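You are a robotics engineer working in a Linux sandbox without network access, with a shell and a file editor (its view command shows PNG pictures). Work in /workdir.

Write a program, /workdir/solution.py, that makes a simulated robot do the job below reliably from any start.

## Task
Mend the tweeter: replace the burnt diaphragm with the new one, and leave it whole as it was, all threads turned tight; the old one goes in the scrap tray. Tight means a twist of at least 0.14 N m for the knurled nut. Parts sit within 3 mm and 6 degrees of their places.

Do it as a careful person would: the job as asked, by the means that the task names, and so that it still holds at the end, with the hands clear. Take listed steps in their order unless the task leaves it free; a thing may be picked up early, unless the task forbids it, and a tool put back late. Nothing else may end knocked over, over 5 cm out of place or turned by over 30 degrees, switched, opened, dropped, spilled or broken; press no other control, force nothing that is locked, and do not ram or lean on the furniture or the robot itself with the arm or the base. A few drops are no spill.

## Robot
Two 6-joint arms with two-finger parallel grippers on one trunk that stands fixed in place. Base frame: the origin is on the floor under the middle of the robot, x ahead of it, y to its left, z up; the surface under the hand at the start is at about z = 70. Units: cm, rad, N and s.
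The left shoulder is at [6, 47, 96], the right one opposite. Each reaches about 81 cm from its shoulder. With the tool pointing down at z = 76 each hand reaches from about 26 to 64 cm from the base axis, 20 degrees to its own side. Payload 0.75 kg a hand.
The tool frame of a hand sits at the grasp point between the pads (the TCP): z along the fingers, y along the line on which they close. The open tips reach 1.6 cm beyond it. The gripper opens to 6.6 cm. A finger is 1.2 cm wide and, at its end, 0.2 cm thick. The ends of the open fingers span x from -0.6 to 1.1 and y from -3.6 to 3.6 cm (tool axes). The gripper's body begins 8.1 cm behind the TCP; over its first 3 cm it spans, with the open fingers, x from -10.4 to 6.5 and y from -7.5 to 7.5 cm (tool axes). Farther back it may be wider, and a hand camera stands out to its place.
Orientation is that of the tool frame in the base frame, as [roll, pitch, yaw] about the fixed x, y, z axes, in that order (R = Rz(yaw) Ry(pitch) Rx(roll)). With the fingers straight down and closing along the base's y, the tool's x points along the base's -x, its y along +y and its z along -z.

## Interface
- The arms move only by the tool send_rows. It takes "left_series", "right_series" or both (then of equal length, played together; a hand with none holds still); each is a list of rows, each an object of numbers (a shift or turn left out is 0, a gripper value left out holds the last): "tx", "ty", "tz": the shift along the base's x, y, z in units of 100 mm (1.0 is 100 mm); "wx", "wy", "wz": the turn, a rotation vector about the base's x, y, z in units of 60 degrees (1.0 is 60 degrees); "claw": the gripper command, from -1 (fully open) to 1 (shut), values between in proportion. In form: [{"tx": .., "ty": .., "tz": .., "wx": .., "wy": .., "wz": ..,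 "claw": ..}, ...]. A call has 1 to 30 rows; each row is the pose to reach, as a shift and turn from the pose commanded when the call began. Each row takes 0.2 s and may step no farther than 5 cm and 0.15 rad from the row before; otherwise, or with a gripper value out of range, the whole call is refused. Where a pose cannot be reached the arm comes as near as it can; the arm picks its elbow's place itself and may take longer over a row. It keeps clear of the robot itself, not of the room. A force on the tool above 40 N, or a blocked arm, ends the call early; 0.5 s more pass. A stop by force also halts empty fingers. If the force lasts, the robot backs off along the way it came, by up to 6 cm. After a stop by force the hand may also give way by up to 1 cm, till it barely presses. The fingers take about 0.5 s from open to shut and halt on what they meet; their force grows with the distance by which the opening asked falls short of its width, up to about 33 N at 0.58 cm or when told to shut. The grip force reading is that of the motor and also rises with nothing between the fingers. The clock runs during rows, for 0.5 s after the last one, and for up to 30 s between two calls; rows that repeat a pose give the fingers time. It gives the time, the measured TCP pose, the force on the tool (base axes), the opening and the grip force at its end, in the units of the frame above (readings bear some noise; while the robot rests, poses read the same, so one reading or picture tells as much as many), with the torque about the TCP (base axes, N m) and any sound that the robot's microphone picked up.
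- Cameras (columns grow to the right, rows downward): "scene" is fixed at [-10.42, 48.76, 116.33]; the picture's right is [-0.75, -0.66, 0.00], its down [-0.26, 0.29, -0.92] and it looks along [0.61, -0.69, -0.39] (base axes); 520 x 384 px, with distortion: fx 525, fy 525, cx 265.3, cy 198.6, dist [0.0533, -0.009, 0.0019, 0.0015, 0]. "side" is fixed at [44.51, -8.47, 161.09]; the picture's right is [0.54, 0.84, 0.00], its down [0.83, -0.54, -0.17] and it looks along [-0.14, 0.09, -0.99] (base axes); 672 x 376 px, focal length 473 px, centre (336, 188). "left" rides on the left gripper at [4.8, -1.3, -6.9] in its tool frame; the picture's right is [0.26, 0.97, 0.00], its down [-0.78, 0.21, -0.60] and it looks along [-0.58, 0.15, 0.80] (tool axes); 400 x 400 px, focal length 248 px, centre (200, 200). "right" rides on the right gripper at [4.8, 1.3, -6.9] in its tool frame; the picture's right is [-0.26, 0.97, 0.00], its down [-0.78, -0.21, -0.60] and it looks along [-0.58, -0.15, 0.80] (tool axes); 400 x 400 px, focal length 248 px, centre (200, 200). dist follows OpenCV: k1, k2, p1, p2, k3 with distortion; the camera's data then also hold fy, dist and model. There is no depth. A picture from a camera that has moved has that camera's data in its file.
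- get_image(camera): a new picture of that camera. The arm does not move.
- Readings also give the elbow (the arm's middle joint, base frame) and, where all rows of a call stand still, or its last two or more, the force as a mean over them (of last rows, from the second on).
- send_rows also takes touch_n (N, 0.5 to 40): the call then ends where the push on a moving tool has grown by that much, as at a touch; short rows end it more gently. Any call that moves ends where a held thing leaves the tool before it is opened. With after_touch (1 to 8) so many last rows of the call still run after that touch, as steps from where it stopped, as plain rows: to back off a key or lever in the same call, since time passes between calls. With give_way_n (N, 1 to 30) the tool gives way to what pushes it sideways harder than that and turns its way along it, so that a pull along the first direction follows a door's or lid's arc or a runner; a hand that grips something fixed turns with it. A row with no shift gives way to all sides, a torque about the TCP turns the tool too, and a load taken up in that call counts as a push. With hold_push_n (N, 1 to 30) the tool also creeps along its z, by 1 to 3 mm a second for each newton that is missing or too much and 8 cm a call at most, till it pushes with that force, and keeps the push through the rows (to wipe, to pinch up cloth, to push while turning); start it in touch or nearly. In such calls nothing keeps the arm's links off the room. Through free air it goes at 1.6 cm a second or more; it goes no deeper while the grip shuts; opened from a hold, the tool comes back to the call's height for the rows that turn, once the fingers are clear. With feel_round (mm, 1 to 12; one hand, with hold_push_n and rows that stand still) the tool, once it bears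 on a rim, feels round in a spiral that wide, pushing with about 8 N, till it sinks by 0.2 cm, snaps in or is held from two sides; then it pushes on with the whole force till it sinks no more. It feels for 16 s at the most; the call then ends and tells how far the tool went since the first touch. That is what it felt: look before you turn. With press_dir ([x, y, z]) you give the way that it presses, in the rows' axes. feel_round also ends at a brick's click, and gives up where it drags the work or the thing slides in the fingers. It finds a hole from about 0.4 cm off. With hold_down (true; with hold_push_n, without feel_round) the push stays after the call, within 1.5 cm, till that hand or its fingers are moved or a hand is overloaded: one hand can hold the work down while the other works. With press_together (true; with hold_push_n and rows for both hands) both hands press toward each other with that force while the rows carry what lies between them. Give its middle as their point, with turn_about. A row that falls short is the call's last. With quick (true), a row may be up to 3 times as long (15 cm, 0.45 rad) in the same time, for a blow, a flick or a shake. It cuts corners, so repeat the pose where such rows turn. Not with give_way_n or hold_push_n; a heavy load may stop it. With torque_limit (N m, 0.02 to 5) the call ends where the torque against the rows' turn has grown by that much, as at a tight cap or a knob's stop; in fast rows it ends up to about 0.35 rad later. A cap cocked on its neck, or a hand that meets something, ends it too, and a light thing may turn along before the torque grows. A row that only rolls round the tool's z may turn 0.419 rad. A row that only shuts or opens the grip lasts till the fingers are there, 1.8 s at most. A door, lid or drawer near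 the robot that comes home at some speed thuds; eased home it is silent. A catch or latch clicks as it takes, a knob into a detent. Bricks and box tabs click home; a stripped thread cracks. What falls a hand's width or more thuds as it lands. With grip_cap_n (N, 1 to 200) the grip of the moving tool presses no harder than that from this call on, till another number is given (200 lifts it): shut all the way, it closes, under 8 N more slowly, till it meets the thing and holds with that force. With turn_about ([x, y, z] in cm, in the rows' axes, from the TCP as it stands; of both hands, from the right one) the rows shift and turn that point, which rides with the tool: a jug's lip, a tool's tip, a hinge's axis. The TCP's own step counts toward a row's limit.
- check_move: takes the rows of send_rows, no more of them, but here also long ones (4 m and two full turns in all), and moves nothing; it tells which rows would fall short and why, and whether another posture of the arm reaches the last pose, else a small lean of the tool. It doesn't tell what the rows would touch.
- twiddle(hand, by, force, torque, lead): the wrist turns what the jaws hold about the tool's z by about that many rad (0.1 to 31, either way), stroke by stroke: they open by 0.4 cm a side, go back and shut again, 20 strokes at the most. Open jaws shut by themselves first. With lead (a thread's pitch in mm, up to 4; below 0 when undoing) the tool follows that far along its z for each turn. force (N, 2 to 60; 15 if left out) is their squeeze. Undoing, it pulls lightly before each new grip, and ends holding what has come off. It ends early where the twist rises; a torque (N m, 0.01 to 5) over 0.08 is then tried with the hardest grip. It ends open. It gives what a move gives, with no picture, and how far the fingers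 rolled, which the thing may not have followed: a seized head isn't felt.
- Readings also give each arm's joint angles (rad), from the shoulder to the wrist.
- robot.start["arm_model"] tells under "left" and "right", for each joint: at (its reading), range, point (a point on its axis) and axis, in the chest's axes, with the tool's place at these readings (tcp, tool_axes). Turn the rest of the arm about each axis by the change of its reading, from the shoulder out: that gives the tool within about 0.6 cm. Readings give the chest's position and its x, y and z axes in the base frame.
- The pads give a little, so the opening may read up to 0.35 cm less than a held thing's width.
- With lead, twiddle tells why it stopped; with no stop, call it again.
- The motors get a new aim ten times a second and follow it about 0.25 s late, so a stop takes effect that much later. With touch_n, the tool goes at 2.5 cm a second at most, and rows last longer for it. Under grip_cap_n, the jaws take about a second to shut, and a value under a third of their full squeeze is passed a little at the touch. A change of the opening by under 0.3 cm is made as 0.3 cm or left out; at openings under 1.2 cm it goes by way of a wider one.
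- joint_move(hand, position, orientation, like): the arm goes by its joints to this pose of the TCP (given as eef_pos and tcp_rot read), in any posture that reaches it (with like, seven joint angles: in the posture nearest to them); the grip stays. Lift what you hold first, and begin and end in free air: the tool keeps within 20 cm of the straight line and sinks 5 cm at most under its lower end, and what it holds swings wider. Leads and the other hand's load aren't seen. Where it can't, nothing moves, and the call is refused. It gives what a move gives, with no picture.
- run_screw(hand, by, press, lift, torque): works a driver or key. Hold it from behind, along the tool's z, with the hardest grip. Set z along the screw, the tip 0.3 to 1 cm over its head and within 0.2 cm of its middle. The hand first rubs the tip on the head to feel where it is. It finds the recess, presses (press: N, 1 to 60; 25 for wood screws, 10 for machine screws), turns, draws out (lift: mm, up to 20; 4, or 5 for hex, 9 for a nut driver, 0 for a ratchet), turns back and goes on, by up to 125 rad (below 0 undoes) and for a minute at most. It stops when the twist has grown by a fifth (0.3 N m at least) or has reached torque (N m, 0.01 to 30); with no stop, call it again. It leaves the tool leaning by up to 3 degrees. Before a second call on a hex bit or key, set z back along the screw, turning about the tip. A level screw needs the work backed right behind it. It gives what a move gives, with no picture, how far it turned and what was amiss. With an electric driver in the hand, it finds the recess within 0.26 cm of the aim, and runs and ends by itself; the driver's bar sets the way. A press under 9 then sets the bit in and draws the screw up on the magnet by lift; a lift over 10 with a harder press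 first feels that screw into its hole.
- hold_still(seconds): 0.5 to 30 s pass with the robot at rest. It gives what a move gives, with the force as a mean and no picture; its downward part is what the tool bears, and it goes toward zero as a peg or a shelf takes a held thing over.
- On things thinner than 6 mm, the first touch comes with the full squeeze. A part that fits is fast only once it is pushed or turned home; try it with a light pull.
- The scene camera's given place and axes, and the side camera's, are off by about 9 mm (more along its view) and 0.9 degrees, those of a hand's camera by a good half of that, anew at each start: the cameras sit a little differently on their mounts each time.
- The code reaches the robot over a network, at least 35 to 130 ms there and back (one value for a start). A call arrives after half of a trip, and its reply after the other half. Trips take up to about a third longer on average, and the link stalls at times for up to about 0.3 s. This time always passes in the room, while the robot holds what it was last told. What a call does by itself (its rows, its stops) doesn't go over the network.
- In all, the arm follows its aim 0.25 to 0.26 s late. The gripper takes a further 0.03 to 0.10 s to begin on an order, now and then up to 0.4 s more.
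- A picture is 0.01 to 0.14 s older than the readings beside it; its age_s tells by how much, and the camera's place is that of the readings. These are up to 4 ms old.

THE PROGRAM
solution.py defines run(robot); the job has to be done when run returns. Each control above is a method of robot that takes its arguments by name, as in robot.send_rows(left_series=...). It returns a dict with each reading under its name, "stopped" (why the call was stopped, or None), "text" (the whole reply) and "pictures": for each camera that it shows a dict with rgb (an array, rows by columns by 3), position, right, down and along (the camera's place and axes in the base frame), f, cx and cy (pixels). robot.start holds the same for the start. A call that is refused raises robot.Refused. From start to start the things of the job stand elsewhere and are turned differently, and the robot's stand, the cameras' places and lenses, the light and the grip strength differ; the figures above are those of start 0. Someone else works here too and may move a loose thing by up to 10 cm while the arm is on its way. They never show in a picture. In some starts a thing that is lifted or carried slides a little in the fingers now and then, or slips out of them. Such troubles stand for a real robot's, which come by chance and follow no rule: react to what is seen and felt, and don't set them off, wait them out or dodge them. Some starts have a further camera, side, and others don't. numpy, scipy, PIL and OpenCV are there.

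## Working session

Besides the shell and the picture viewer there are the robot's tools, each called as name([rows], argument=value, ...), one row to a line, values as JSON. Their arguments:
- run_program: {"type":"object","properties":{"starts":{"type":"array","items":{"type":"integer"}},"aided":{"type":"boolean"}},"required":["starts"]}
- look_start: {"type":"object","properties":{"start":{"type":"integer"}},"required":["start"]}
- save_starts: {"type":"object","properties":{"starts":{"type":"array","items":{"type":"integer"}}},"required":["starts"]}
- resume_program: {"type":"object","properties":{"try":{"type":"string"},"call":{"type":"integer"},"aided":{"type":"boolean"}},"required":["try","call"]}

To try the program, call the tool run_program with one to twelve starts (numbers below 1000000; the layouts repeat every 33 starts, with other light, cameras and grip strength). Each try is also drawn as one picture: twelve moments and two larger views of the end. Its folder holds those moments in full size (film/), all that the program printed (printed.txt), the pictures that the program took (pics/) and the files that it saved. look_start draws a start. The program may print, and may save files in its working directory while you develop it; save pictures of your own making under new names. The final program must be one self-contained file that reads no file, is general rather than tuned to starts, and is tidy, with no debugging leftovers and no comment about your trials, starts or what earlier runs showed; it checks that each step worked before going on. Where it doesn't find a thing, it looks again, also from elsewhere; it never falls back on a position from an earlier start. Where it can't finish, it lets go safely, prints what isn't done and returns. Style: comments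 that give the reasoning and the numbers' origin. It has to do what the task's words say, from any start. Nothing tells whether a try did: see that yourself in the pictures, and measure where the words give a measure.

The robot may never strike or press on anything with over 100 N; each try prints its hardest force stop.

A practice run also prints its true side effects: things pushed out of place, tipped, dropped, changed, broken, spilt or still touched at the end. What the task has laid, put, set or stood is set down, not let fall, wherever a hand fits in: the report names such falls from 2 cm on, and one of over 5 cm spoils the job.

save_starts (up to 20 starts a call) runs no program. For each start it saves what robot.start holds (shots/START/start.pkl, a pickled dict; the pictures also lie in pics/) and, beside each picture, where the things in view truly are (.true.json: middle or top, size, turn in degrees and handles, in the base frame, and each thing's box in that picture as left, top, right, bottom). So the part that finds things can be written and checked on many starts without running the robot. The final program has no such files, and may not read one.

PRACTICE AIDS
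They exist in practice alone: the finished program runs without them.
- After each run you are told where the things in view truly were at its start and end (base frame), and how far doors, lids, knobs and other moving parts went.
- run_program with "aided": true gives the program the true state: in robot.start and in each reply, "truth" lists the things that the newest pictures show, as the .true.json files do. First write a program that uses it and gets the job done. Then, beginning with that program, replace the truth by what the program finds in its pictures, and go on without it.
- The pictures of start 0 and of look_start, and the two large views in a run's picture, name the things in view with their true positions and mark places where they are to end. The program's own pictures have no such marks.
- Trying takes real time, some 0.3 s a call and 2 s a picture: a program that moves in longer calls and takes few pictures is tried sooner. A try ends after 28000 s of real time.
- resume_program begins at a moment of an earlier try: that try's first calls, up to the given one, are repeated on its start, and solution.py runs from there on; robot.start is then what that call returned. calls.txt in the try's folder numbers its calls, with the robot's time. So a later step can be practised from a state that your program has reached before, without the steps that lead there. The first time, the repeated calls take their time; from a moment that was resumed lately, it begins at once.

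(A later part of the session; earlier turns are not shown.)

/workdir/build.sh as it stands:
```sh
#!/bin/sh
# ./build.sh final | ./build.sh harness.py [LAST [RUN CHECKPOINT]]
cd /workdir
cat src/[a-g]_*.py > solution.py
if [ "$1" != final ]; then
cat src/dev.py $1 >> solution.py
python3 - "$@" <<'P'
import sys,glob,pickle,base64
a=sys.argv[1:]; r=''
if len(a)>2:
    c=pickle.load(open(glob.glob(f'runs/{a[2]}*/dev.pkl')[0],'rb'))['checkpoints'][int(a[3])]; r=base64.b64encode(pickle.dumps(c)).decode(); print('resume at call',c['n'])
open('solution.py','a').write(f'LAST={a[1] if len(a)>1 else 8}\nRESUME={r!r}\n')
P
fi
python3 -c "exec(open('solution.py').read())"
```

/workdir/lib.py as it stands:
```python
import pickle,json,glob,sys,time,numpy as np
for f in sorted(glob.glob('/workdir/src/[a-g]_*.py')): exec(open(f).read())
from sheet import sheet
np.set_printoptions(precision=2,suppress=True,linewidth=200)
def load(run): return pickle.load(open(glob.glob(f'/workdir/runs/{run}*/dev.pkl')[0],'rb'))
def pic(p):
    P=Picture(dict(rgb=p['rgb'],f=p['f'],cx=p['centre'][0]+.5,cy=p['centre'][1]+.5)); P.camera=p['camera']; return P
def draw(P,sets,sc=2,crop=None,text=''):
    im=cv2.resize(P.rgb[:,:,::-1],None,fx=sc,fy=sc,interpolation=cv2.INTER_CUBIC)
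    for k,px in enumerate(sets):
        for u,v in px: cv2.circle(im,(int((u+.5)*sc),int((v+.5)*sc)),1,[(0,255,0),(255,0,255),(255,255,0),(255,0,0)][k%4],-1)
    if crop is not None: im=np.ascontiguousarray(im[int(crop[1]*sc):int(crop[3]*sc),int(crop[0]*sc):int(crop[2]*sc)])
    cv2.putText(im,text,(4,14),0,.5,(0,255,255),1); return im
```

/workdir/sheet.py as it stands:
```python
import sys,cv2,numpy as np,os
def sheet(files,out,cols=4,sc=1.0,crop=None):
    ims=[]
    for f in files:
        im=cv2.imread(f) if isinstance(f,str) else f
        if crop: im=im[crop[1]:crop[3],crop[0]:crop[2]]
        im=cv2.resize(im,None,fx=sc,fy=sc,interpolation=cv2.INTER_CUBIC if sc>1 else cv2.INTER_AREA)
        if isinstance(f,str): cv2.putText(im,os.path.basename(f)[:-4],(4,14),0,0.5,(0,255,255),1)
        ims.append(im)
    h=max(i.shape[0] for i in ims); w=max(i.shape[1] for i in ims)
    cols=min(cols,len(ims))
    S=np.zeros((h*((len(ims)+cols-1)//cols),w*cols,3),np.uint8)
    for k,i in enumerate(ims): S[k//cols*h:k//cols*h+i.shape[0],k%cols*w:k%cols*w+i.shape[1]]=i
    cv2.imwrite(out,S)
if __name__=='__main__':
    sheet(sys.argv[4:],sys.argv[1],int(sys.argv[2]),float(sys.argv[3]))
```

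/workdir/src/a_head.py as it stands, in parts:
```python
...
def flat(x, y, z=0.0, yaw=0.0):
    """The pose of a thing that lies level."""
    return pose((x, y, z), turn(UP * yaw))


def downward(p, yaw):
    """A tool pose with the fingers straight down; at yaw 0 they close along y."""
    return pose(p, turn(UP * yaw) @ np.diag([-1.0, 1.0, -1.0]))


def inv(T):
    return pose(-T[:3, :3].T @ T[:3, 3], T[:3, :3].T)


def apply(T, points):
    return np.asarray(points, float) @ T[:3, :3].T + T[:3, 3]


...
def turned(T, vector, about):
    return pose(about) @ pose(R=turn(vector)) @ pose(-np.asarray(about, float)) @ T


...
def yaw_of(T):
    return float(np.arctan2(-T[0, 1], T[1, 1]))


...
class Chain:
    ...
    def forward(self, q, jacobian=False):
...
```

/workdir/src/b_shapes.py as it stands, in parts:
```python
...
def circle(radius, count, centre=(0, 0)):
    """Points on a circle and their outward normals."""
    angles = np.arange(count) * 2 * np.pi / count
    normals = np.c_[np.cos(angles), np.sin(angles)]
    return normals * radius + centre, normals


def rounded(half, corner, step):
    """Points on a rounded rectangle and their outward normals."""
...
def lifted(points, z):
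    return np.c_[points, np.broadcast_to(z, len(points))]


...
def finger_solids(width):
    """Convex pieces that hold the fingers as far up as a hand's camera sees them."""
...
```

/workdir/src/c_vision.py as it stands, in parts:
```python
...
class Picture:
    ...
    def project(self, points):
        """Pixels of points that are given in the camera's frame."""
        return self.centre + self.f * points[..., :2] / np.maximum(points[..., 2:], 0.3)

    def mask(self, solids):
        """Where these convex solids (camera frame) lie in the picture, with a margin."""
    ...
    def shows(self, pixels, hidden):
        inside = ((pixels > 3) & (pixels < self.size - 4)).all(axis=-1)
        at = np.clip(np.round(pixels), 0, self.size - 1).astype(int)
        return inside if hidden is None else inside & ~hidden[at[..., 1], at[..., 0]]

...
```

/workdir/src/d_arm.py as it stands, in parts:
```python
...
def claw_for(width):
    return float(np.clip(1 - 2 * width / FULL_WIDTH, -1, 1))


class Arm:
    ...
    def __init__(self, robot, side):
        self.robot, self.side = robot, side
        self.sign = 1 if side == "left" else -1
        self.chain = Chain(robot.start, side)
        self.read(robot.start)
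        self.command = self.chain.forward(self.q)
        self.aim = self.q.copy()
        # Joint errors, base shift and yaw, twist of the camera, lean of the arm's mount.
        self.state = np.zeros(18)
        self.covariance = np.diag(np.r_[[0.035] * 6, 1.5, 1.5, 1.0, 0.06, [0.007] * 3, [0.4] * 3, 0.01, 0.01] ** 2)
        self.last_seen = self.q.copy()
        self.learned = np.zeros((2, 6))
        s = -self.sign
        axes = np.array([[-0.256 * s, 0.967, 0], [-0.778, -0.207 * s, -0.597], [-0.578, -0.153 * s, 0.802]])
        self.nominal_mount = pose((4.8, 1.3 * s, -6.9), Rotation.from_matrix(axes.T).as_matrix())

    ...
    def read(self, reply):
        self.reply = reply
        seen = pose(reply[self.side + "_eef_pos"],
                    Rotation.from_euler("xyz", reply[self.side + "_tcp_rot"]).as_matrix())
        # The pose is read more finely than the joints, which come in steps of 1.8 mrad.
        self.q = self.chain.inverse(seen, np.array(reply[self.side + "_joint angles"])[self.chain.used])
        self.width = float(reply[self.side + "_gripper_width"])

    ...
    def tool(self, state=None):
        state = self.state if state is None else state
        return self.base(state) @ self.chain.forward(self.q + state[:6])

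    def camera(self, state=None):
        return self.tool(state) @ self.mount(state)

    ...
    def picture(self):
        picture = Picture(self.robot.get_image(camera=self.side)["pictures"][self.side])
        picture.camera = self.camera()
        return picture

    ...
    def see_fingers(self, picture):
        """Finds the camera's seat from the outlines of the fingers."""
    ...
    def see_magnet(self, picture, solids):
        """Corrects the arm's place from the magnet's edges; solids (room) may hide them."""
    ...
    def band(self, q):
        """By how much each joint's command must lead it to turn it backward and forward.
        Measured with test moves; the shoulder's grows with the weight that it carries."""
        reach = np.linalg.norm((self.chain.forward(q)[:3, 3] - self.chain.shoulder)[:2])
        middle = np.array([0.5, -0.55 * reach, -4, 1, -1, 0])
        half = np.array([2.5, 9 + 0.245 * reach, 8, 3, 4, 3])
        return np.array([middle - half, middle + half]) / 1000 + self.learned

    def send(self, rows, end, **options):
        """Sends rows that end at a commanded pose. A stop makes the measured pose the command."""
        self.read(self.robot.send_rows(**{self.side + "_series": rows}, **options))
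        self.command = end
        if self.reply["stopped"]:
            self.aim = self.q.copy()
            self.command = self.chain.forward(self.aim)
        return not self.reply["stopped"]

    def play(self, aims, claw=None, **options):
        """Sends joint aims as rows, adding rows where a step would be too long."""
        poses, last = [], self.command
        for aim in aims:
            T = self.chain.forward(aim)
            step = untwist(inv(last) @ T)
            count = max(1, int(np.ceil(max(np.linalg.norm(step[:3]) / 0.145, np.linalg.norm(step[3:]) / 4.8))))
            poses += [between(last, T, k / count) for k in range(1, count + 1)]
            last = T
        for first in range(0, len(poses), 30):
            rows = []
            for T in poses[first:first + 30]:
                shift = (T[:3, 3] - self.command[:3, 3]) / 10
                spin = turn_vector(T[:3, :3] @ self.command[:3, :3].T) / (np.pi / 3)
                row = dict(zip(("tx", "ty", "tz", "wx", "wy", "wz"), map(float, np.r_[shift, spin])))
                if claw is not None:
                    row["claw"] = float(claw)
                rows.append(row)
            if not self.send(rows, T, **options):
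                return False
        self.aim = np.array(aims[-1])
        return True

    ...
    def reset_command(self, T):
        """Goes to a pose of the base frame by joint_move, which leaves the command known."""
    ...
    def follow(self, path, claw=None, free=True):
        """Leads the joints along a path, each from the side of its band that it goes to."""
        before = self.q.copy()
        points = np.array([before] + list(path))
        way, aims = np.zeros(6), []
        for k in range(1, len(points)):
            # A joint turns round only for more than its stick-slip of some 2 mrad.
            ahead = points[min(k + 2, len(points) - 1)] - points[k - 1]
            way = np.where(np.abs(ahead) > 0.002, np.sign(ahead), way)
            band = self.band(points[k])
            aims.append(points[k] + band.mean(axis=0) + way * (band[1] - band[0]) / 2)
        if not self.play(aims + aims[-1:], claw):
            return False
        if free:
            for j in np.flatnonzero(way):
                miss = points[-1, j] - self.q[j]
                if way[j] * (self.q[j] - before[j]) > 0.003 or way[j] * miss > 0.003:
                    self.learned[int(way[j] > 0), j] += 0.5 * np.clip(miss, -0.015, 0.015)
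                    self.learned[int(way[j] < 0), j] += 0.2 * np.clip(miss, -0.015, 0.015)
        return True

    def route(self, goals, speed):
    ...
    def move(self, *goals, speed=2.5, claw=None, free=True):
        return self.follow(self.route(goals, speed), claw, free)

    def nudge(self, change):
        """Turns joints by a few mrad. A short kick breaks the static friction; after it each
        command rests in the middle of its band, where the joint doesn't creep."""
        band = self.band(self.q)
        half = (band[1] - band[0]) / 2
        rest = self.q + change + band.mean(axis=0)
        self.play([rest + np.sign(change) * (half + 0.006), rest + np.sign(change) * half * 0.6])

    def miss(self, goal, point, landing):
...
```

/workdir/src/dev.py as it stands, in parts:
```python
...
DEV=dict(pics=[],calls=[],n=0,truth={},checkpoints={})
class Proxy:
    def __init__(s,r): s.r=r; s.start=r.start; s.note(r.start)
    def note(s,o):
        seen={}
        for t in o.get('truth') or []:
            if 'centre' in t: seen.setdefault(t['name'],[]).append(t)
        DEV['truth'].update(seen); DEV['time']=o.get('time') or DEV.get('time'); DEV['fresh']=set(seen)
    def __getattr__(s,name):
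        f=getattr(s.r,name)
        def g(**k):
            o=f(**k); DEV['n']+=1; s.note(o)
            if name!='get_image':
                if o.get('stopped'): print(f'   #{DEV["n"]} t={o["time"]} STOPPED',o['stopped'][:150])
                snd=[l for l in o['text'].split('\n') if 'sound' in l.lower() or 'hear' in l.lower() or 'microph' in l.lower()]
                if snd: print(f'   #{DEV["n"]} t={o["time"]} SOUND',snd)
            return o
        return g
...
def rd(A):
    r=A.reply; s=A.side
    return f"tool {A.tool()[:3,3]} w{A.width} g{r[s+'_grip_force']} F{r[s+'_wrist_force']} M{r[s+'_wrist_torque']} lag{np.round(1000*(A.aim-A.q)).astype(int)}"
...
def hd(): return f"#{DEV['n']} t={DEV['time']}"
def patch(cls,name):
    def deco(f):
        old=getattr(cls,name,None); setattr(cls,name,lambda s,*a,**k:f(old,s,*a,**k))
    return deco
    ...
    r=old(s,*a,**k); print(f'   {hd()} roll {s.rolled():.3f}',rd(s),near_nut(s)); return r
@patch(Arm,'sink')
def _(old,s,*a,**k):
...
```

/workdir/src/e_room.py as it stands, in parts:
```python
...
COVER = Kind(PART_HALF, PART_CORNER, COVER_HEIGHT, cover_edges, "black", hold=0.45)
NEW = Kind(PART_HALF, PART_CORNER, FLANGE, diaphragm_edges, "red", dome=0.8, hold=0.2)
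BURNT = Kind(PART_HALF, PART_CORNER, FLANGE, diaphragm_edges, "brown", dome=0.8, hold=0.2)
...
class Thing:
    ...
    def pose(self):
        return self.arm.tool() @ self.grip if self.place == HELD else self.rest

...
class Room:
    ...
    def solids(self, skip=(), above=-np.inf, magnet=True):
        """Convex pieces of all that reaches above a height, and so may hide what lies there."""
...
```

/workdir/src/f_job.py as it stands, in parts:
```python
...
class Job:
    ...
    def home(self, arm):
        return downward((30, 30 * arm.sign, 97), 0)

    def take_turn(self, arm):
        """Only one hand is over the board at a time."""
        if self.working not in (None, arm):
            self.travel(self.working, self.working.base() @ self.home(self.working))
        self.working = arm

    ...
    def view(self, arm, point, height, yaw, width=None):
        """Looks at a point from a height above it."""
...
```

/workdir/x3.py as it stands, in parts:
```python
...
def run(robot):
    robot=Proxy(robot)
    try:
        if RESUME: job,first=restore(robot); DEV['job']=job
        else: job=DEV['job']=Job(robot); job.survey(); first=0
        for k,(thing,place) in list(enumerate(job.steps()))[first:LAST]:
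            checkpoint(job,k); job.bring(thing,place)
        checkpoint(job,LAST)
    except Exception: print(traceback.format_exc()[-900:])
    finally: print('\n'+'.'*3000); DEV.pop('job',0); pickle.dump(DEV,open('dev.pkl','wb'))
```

View /workdir/v/a.png

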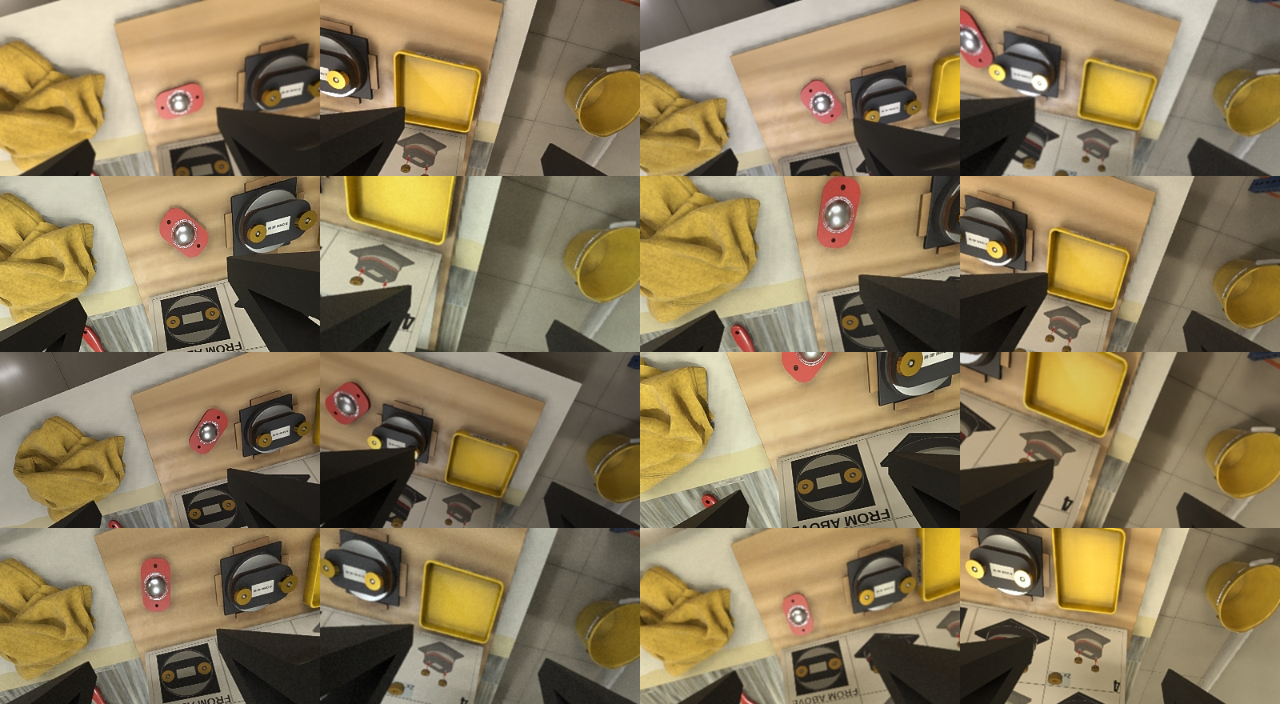

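```bash
cd /workdir && python3 - <<'P'
s=open('src/d_arm.py').read()
a=s.index('    def send('); b=s.index('    def play(')
s=s[:a]+'''    def send(self, rows, end, **options):
        """Sends rows that end at a commanded pose. A stop leaves the command at a pose that
        no reading tells, so it is then set anew, to where the arm rests."""
        self.read(self.robot.send_rows(**{self.side + "_series": rows}, **options))
        self.command = end
        if not self.reply["stopped"]:
            return True
        self.reset_command(self.chain.forward(self.q + self.band(self.q).mean(axis=0)))
        return False

'''+s[b:]
s=s.replace("        self.learned = np.zeros((2, 6))\n","        self.learned, self.kick = np.zeros((2, 6)), np.full(6, 0.005)\n")
s=s.replace('''        rest = self.q + change + band.mean(axis=0)
        self.play([rest + np.sign(change) * (half + 0.006), rest + np.sign(change) * half * 0.6])
''','''        goal, way = self.q + change, np.sign(change)
        rest = goal + band.mean(axis=0)
        self.play([rest + way * (half + self.kick), rest + way * half * 0.6])
        self.kick = np.clip(self.kick + 0.6 * way * (goal - self.q), -0.003, 0.012)
''')
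s=s.replace('''                    self.learned[int(way[j] < 0), j] += 0.2 * np.clip(miss, -0.015, 0.015)
''','''                    self.learned[int(way[j] < 0), j] += 0.2 * np.clip(miss, -0.015, 0.015)
            self.learned = np.clip(self.learned, -0.025, 0.025)
''')
open('src/d_arm.py','w').write(s)
d=open('src/dev.py').read()
d=d.replace("class Proxy:","""import builtins
LOG=open('log.txt','w') if __name__!='__main__' else None
def print(*a):
    builtins.print(*a,file=LOG,flush=True)
    if not str(a[0]).startswith(('  ','#','=','fingers')): builtins.print(*a)
class Proxy:""",1)
d=d.replace("@patch(Arm,'sink')","""@patch(Arm,'reset_command')
def _(old,s,*a,**k):
    b=s.tool(); r=old(s,*a,**k); print(f'   {hd()} reset moved {(s.tool()-b)[:3,3]}',rd(s)); return r
@patch(Arm,'sink')""")
open('src/dev.py','w').write(d)
x=open('x3.py').read()
x=x.replace("print('\\n'+'.'*3000); ","")
open('x3.py','w').write(x)
P
cat > x6.py <<'E'
def run(robot):
    robot=Proxy(robot)
    try:
        job=DEV['job']=Job(robot)
        for arm in job.arms: arm.reset_command(job.home(arm))
        for arm in job.arms:
            job.take_turn(arm)
            p=(31,6*arm.sign,99); T=turned(downward(p,-.25*arm.sign),(0,-.2,0),p)
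            for w in (2.6,6.6):
                arm.move(T,claw=claw_for(w),speed=3.5); pic=arm.picture(); f=arm.see_fingers(pic); print('fingers',f and f.share)
            c=np.array(DEV['truth']['driver magnet'][0]['centre']); c[2]=71.2
            arm.state[6:9]=-c; arm.covariance[6,6]=arm.covariance[7,7]=1
            pic.camera=arm.camera(); arm.see_magnet(pic,job.room.solids(magnet=False))
            job.view(arm,(-3,8*arm.sign,0),32,-.25*arm.sign)
            for height, yaw, width in ((14, 0.0, 3.3), (8, 1.2 * arm.sign, 6.6), (8, -0.9 * arm.sign, 5.9)):
                job.view(arm, (0, 0, 4), height, yaw, width)
            job.view(arm,(-3,8*arm.sign,0),32,-.25*arm.sign,6.6)
    except Exception: print(traceback.format_exc()[-900:])
    finally: DEV.pop('job',0); pickle.dump(DEV,open('dev.pkl','wb'))
E
./build.sh x6.py 0
```

```text
(no output)
```

run_program(starts=[1,3,7,11,21,31], aided=true)

```text
start 1: the program ran to its end; ended at 41 s after 31 calls; force stops 0; side effects: none; picture: runs/014_start1/film.png
truly, at the start (base frame, cm): new diaphragm middle [36.9, -12.8, 72.0], turned 68.0 degrees; black back cover middle [43.5, -2.0, 76.0], turned -90.0 degrees; knurled nut middle [43.5, 1.0, 77.5], turned -90.0 degrees; knurled nut middle [43.5, -5.0, 77.5], turned -90.0 degrees; burnt diaphragm middle [43.5, -2.0, 75.2], turned -90.0 degrees; scrap top [44.5, 13.0, 71.6], turned -90.0 degrees; scrap tray middle [44.5, 13.0, 72.6], turned -90.0 degrees; driver magnet middle [43.5, -2.0, 74.6], turned -90.0 degrees; small yellow t-shirt middle [41.2, -42.1, 72.6], its own corners (two of the hem, then the upper outer ends) [[43.0, -42.9, 70.1], [39.6, -37.1, 70.1], [37.4, -33.4, 70.5], [47.8, -49.4, 70.1]], the middle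 of its top edge [41.1, -30.6, 70.1], 24% lying open; tweeter leaflet middle [61.0, -2.0, 84.5], turned -90.0 degrees; service board middle [51.0, -2.0, 71.0], turned -90.0 degrees
truly, at the end (base frame, cm): new diaphragm middle [36.9, -12.8, 72.0], turned 68.0 degrees; black back cover middle [43.5, -2.0, 76.0], turned -90.0 degrees; knurled nut middle [43.5, 1.0, 77.5], turned -90.0 degrees; knurled nut middle [43.5, -5.0, 77.5], turned -90.0 degrees; burnt diaphragm middle [43.5, -2.0, 75.2], turned -90.0 degrees; scrap top [44.5, 13.0, 71.6], turned -90.0 degrees; small yellow t-shirt middle [41.2, -42.1, 72.6], its own corners (two of the hem, then the upper outer ends) [[43.0, -42.9, 70.1], [39.6, -37.1, 70.1], [37.4, -33.4, 70.5], [47.8, -49.4, 70.1]], the middle of its top edge [41.1, -30.6, 70.1], 24% lying open; scrap tray middle [44.5, 13.0, 72.6], turned -90.0 degrees; driver magnet middle [43.5, -2.0, 74.6], turned -90.0 degrees; tweeter leaflet middle [61.0, -2.0, 84.5], turned -90.0 degrees; service board middle [51.0, -2.0, 71.0], turned -90.0 degrees

start 3: the program ran to its end; ended at 45 s after 31 calls; force stops 0; side effects: none; picture: runs/014_start3/film.png
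truly, at the start (base frame, cm): new diaphragm middle [41.7, -1.8, 72.0], turned -152.0 degrees; black back cover middle [43.5, 8.0, 76.0], turned -90.0 degrees; knurled nut middle [43.5, 11.0, 77.5], turned -90.0 degrees; knurled nut middle [43.5, 5.0, 77.5], turned -90.0 degrees; burnt diaphragm middle [43.5, 8.0, 75.2], turned -90.0 degrees; scrap top [44.5, 23.0, 71.6], turned -90.0 degrees; driver magnet middle [43.5, 8.0, 74.6], turned -90.0 degrees; scrap tray middle [44.5, 23.0, 72.6], turned -90.0 degrees; tweeter leaflet middle [61.0, 8.0, 84.5], turned -90.0 degrees; service board middle [51.0, 8.0, 71.0], turned -90.0 degrees; small yellow t-shirt middle [41.2, -32.1, 72.6], its own corners (two of the hem, then the upper outer ends) [[43.0, -32.9, 70.1], [39.6, -27.0, 70.1], [37.4, -23.4, 70.5], [47.8, -39.4, 70.1]], the middle of its top edge [41.1, -20.6, 70.1], 24% lying open
truly, at the end (base frame, cm): new diaphragm middle [41.7, -1.8, 72.0], turned -152.0 degrees; black back cover middle [43.5, 8.0, 76.0], turned -90.0 degrees; knurled nut middle [43.5, 11.0, 77.5], turned -90.0 degrees; knurled nut middle [43.5, 5.0, 77.5], turned -90.0 degrees; burnt diaphragm middle [43.5, 8.0, 75.2], turned -90.0 degrees; scrap top [44.5, 23.0, 71.6], turned -90.0 degrees; small yellow t-shirt middle [41.2, -32.1, 72.6], its own corners (two of the hem, then the upper outer ends) [[43.0, -32.9, 70.1], [39.6, -27.0, 70.1], [37.4, -23.4, 70.5], [47.8, -39.4, 70.1]], the middle of its top edge [41.1, -20.6, 70.1], 24% lying open; driver magnet middle [43.5, 8.0, 74.6], turned -90.0 degrees; scrap tray middle [44.5, 23.0, 72.6], turned -90.0 degrees; tweeter leaflet middle [61.0, 8.0, 84.5], turned -90.0 degrees; service board middle [51.0, 8.0, 71.0], turned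 -90.0 degrees

start 7: the program ran to its end; ended at 39 s after 31 calls; force stops 0; side effects: none; picture: runs/014_start7/film.png
truly, at the start (base frame, cm): new diaphragm middle [29.9, -11.5, 72.0], turned -20.0 degrees; black back cover middle [33.5, -2.0, 76.0], turned -90.0 degrees; knurled nut middle [33.5, 1.0, 77.5], turned -90.0 degrees; knurled nut middle [33.5, -5.0, 77.5], turned -90.0 degrees; burnt diaphragm middle [33.5, -2.0, 75.2], turned -90.0 degrees; scrap top [34.5, 13.0, 71.6], turned -90.0 degrees; scrap tray middle [34.5, 13.0, 72.6], turned -90.0 degrees; tweeter leaflet middle [51.0, -2.0, 84.5], turned -90.0 degrees; driver magnet middle [33.5, -2.0, 74.6], turned -90.0 degrees; service board middle [41.0, -2.0, 71.0], turned -90.0 degrees; small yellow t-shirt middle [31.2, -42.1, 72.6], its own corners (two of the hem, then the upper outer ends) [[33.0, -42.9, 70.1], [29.6, -37.1, 70.1], [27.4, -33.4, 70.5], [37.8, -49.4, 70.1]], the middle of its top edge [31.1, -30.6, 70.1], 24% lying open; paint brush middle [56.0, -38.0, 70.8], turned 5.0 degrees; sponge middle [69.4, -22.9, 71.6]
truly, at the end (base frame, cm): new diaphragm middle [29.9, -11.5, 72.0], turned -20.0 degrees; black back cover middle [33.5, -2.0, 76.0], turned -90.0 degrees; knurled nut middle [33.5, 1.0, 77.5], turned -90.0 degrees; knurled nut middle [33.5, -5.0, 77.5], turned -90.0 degrees; burnt diaphragm middle [33.5, -2.0, 75.2], turned -90.0 degrees; scrap top [34.5, 13.0, 71.6], turned -90.0 degrees; small yellow t-shirt middle [31.2, -42.1, 72.6], its own corners (two of the hem, then the upper outer ends) [[33.0, -42.9, 70.1], [29.6, -37.1, 70.1], [27.4, -33.4, 70.5], [37.8, -49.4, 70.1]], the middle of its top edge [31.1, -30.6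, 70.1], 24% lying open; driver magnet middle [33.5, -2.0, 74.6], turned -90.0 degrees; scrap tray middle [34.5, 13.0, 72.6], turned -90.0 degrees; tweeter leaflet middle [51.0, -2.0, 84.5], turned -90.0 degrees; service board middle [41.0, -2.0, 71.0], turned -90.0 degrees; paint brush middle [56.0, -38.0, 70.8], turned 5.0 degrees

start 11: the program ran to its end; ended at 43 s after 31 calls; force stops 0; side effects: none; picture: runs/014_start11/film.png
truly, at the start (base frame, cm): new diaphragm middle [37.8, -17.5, 72.0], turned 151.0 degrees; black back cover middle [38.5, 3.0, 76.0], turned -90.0 degrees; knurled nut middle [38.5, 6.0, 77.5], turned -90.0 degrees; knurled nut middle [38.5, 0.0, 77.5], turned -90.0 degrees; burnt diaphragm middle [38.5, 3.0, 75.2], turned -90.0 degrees; scrap top [35.5, 15.2, 71.6], turned 171.0 degrees; driver magnet middle [38.5, 3.0, 74.6], turned -90.0 degrees; scrap tray middle [35.5, 15.2, 72.6], turned 171.0 degrees; tweeter leaflet middle [56.0, 3.0, 84.5], turned -90.0 degrees; small yellow t-shirt middle [36.2, -37.1, 72.6], its own corners (two of the hem, then the upper outer ends) [[38.0, -37.9, 70.1], [34.6, -32.1, 70.1], [32.4, -28.4, 70.5], [42.8, -44.4, 70.1]], the middle of its top edge [36.1, -25.6, 70.1], 24% lying open; service board middle [46.0, 3.0, 71.0], turned -90.0 degrees; paint brush middle [61.0, -33.0, 70.8], turned 5.0 degrees
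truly, at the end (base frame, cm): new diaphragm middle [37.8, -17.5, 72.0], turned 151.0 degrees; black back cover middle [38.5, 3.0, 76.0], turned -90.0 degrees; knurled nut middle [38.5, 6.0, 77.5], turned -90.0 degrees; knurled nut middle [38.5, 0.0, 77.5], turned -90.0 degrees; burnt diaphragm middle [38.5, 3.0, 75.2], turned -90.0 degrees; scrap top [35.5, 15.2, 71.6], turned 171.0 degrees; small yellow t-shirt middle [36.2, -37.1, 72.6], its own corners (two of the hem, then the upper outer ends) [[38.0, -37.9, 70.1], [34.6, -32.1, 70.1], [32.4, -28.4, 70.5], [42.8, -44.4, 70.1]], the middle of its top edge [36.1, -25.6, 70.1], 24% lying open; scrap tray middle [35.5, 15.2, 72.6], turned 171.0 degrees; driver magnet middle [38.5, 3.0, 74.6], turned -90.0 degrees; tweeter leaflet middle [56.0, 3.0, 84.5], turned -90.0 degrees; service board middle [46.0, 3.0, 71.0], turned -90.0 degrees; paint brush middle [61.0, -33.0, 70.8], turned 5.0 degrees

start 21: the program ran to its end; ended at 40 s after 31 calls; force stops 0; side effects: none; picture: runs/014_start21/film.png
truly, at the start (base frame, cm): new diaphragm middle [40.2, -16.9, 72.0], turned -177.0 degrees; black back cover middle [38.5, -2.0, 76.0], turned -90.0 degrees; knurled nut middle [38.5, 1.0, 77.5], turned -90.0 degrees; knurled nut middle [38.5, -5.0, 77.5], turned -90.0 degrees; burnt diaphragm middle [38.5, -2.0, 75.2], turned -90.0 degrees; scrap top [36.9, 9.9, 71.6], turned 4.0 degrees; scrap tray middle [36.9, 9.9, 72.6], turned 4.0 degrees; driver magnet middle [38.5, -2.0, 74.6], turned -90.0 degrees; tweeter leaflet middle [56.0, -2.0, 84.5], turned -90.0 degrees; service board middle [46.0, -2.0, 71.0], turned -90.0 degrees; small yellow t-shirt middle [36.2, -42.1, 72.6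], its own corners (two of the hem, then the upper outer ends) [[38.0, -42.9, 70.1], [34.6, -37.1, 70.1], [32.4, -33.4, 70.5], [42.8, -49.4, 70.1]], the middle of its top edge [36.1, -30.6, 70.1], 24% lying open
truly, at the end (base frame, cm): new diaphragm middle [40.2, -16.9, 72.0], turned -177.0 degrees; black back cover middle [38.5, -2.0, 76.0], turned -90.0 degrees; knurled nut middle [38.5, 1.0, 77.5], turned -90.0 degrees; knurled nut middle [38.5, -5.0, 77.5], turned -90.0 degrees; burnt diaphragm middle [38.5, -2.0, 75.2], turned -90.0 degrees; scrap top [36.9, 9.9, 71.6], turned 4.0 degrees; small yellow t-shirt middle [36.2, -42.1, 72.6], its own corners (two of the hem, then the upper outer ends) [[38.0, -42.9, 70.1], [34.6, -37.1, 70.1], [32.4, -33.4, 70.5], [42.8, -49.4, 70.1]], the middle of its top edge [36.1, -30.6, 70.1], 24% lying open; scrap tray middle [36.9, 9.9, 72.6], turned 4.0 degrees; driver magnet middle [38.5, -2.0, 74.6], turned -90.0 degrees; tweeter leaflet middle [56.0, -2.0, 84.5], turned -90.0 degrees; service board middle [46.0, -2.0, 71.0], turned -90.0 degrees; paint brush middle [61.0, -38.0, 70.8], turned 5.0 degrees

start 31: the program ran to its end; ended at 41 s after 31 calls; force stops 0; side effects: none; picture: runs/014_start31/film.png
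truly, at the start (base frame, cm): new diaphragm middle [34.5, -0.3, 72.0], turned -87.0 degrees; black back cover middle [43.5, -2.0, 76.0], turned -90.0 degrees; knurled nut middle [43.5, 1.0, 77.5], turned -90.0 degrees; knurled nut middle [43.5, -5.0, 77.5], turned -90.0 degrees; burnt diaphragm middle [43.5, -2.0, 75.2], turned -90.0 degrees; scrap top [44.5, 13.0, 71.6], turned -90.0 degrees; driver magnet middle [43.5, -2.0, 74.6], turned -90.0 degrees; tweeter leaflet middle [61.0, -2.0, 84.5], turned -90.0 degrees; service board middle [51.0, -2.0, 71.0], turned -90.0 degrees; scrap tray middle [44.5, 13.0, 72.6], turned -90.0 degrees; small yellow t-shirt middle [41.2, -42.1, 72.6], its own corners (two of the hem, then the upper outer ends) [[43.0, -42.9, 70.1], [39.6, -37.1, 70.1], [37.4, -33.4, 70.5], [47.8, -49.4, 70.1]], the middle of its top edge [41.1, -30.6, 70.1], 24% lying open; paint brush middle [66.0, -38.0, 70.8], turned 5.0 degrees
truly, at the end (base frame, cm): new diaphragm middle [34.5, -0.3, 72.0], turned -87.0 degrees; black back cover middle [43.5, -2.0, 76.0], turned -90.0 degrees; knurled nut middle [43.5, 1.0, 77.5], turned -90.0 degrees; knurled nut middle [43.5, -5.0, 77.5], turned -90.0 degrees; burnt diaphragm middle [43.5, -2.0, 75.2], turned -90.0 degrees; scrap top [44.5, 13.0, 71.6], turned -90.0 degrees; small yellow t-shirt middle [41.2, -42.1, 72.6], its own corners (two of the hem, then the upper outer ends) [[43.0, -42.9, 70.1], [39.6, -37.1, 70.1], [37.4, -33.4, 70.5], [47.8, -49.4, 70.1]], the middle of its top edge [41.1, -30.6, 70.1], 24% lying open; driver magnet middle [43.5, -2.0, 74.6], turned -90.0 degrees; scrap tray middle [44.5, 13.0, 72.6], turned -90.0 degrees; tweeter leaflet middle [61.0, -2.0, 84.5],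 turned -90.0 degrees; service board middle [51.0, -2.0, 71.0], turned -90.0 degrees
```

```bash
cd /workdir; grep -h -E "not seen|fingers (None|0\.[0-7])" runs/014*/log.txt; python3 - <<'P'
from lib import *
ims=[]
for r in ('014_start3','014_start7','014_start11','014_start31'):
    D=load(r)
    for i in (1,8,6,13): ims.append(draw(pic(D['pics'][i]),[],sc=0.85,crop=(0,0,400,260),text=f'{r} {i}'))
sheet(ims,'v/a.png',4)
P
```

```text
fingers 0.75
fingers None
fingers 0.7777777777777778
fingers None
```

View /workdir/v/a.png

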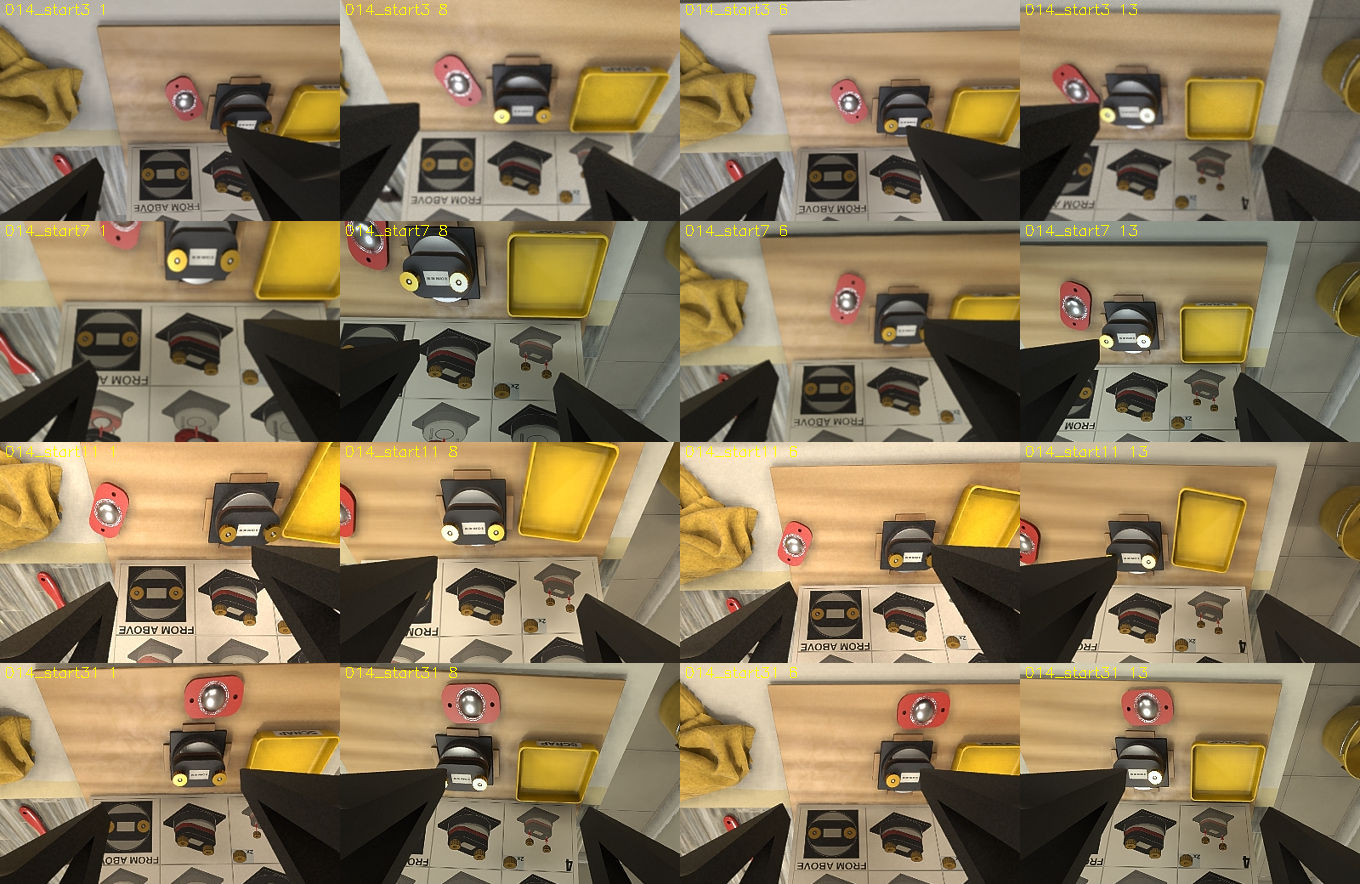

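```bash
cd /workdir && grep -H -n "fingers None" runs/014*/log.txt; cat > col.py <<'E'
from lib import *
def truth(p,name):
    T=p['truth']; m=T['driver magnet'][0]; M=flat(*m['centre'][:2],71.2,np.radians(m['yaw']+90))
    return [inv(M)@flat(*t['centre'][:2],t['centre'][2]-t['size'][2]/2,np.radians(t['yaw']+90)) for t in T.get(name,[])]
def sample(P,p,pts):
    px=P.project(apply(inv(P.camera),pts)); ok=P.shows(px,P.mask([apply(inv(p['mount']),s) for s in finger_solids(p['width'])]))
    if ok.sum()<max(3,.6*len(ok)): return None
    c=np.log(cv2.remap(P.smooth,px[ok][None].astype(np.float32),None,cv2.INTER_LINEAR)[0]+8)
    return np.c_[c[:,0]-c[:,1],c[:,2]-c[:,1],c[:,1]]
if __name__=='__main__':
    S={}
    for r in sorted(glob.glob('runs/01[034]*')):
        D=load(r[5:])
        for i,p in enumerate(D['pics']):
            if p['camera'][2,3]<16 or abs(p['state'][8]+71.2)>3: continue
            P=pic(p); g=np.array([(x,y,0) for x in np.arange(-12,7,1.) for y in np.arange(-22,22,1.)])
            px=P.project(apply(inv(P.camera),g)); g=g[P.shows(px,P.mask([apply(inv(p['mount']),s) for s in finger_solids(p['width'])]))]
            if len(g)<200: continue
            w=np.median(sample(P,p,g),axis=0); S.setdefault('wood abs',[]).append(w[None])
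            def add(n,pts):
                s=sample(P,p,pts)
                if s is not None: S.setdefault(n,[]).append(s-w)
            add('wood',np.array([(x,y,0) for x in (-11.5,-6.5,6.5) for y in np.arange(-22,22,1.)]))
            add('table',np.array([(-14.5,y,-1.2) for y in np.arange(-10,10,1.)])); add('paper',np.array([(7.85+.53*1,y,1) for y in np.arange(-20,20,1.)]))
            ring=rounded((2.0,3.6),1.5,.4)[0]; ring=ring[np.abs(ring[:,1])>1.2]
            for n,k in (('new diaphragm',NEW),('burnt diaphragm',BURNT),('black back cover',COVER)):
                for T in truth(p,n):
                    if T[2,3]<1 or k is COVER: add(n,apply(T,lifted(ring,k.height)))
            for T in truth(p,'knurled nut'): add('nut'+(' top' if T[2,3]>1 else ''),apply(T,lifted(circle(.7,12)[0],1.4)))
            for T in truth(p,'scrap tray'): add('tray',apply(flat(*T[:2,3],0,yaw_of(T)),lifted(rounded((4.5,4.5),1,.5)[0],2.8)))
    for n,v in S.items():
        m=np.array([np.median(x,axis=0) for x in v]); a=np.vstack(v)
        print(f'{n:17s} n{len(v):3d} medians min',m.min(0),'max',m.max(0),' px 10%',np.percentile(a,10,axis=0),'50%',np.percentile(a,50,axis=0),'90%',np.percentile(a,90,axis=0))
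E
python3 col.py
```

```text
runs/014_start21/log.txt:3:fingers None
runs/014_start7/log.txt:3:fingers None
wood abs          n197 medians min [ 0.11 -0.47  4.14] max [ 0.24 -0.12  5.25]  px 10% [ 0.17 -0.38  4.65] 50% [ 0.2  -0.32  4.92] 90% [ 0.22 -0.27  5.12]
wood              n 43 medians min [-0.13 -0.02 -0.08] max [0.01 0.18 0.1 ]  px 10% [-0.03 -0.1  -0.27] 50% [-0.   -0.    0.01] 90% [0.04 0.08 0.13]
table             n 29 medians min [-0.16  0.08 -1.04] max [-0.06  0.24  0.27]  px 10% [-0.16  0.17  0.09] 50% [-0.14  0.2   0.24] 90% [-0.13  0.23  0.27]
paper             n 65 medians min [-0.13 -0.01 -0.32] max [-0.    0.22  0.16]  px 10% [-0.12  0.12 -0.35] 50% [-0.1   0.16 -0.04] 90% [-0.07  0.2   0.13]
new diaphragm     n 65 medians min [-0.01  0.01 -0.77] max [0.85 0.27 0.09]  px 10% [ 0.26  0.15 -0.7 ] 50% [ 0.57  0.23 -0.47] 90% [ 0.78  0.26 -0.12]
black back cover  n168 medians min [-0.19 -0.05 -1.01] max [ 0.    0.35 -0.11]  px 10% [-0.18 -0.61 -1.02] 50% [-0.15  0.27 -0.64] 90% [0.05 0.32 0.11]
nut top           n257 medians min [-0.23 -0.93 -1.23] max [0.13 0.4  0.9 ]  px 10% [-0.2  -0.83 -0.68] 50% [ 0.03 -0.65  0.05] 90% [0.08 0.26 0.6 ]
tray              n 72 medians min [ 0.01 -1.35 -0.23] max [ 0.15 -0.08  0.22]  px 10% [ 0.   -1.55 -0.41] 50% [ 0.04 -1.09 -0.03] 90% [ 0.11 -0.46  0.19]
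nut               n 17 medians min [-0.22 -0.84 -0.81] max [0.63 0.26 0.81]  px 10% [-0.19 -0.75 -0.79] 50% [ 0.04 -0.58 -0.05] 90% [0.15 0.24 0.68]
burnt diaphragm   n  9 medians min [ 0.05 -0.05 -0.59] max [ 0.14  0.11 -0.16]  px 10% [-0.07 -0.06 -0.95] 50% [ 0.08  0.04 -0.36] 90% [ 0.2   0.11 -0.11]
```

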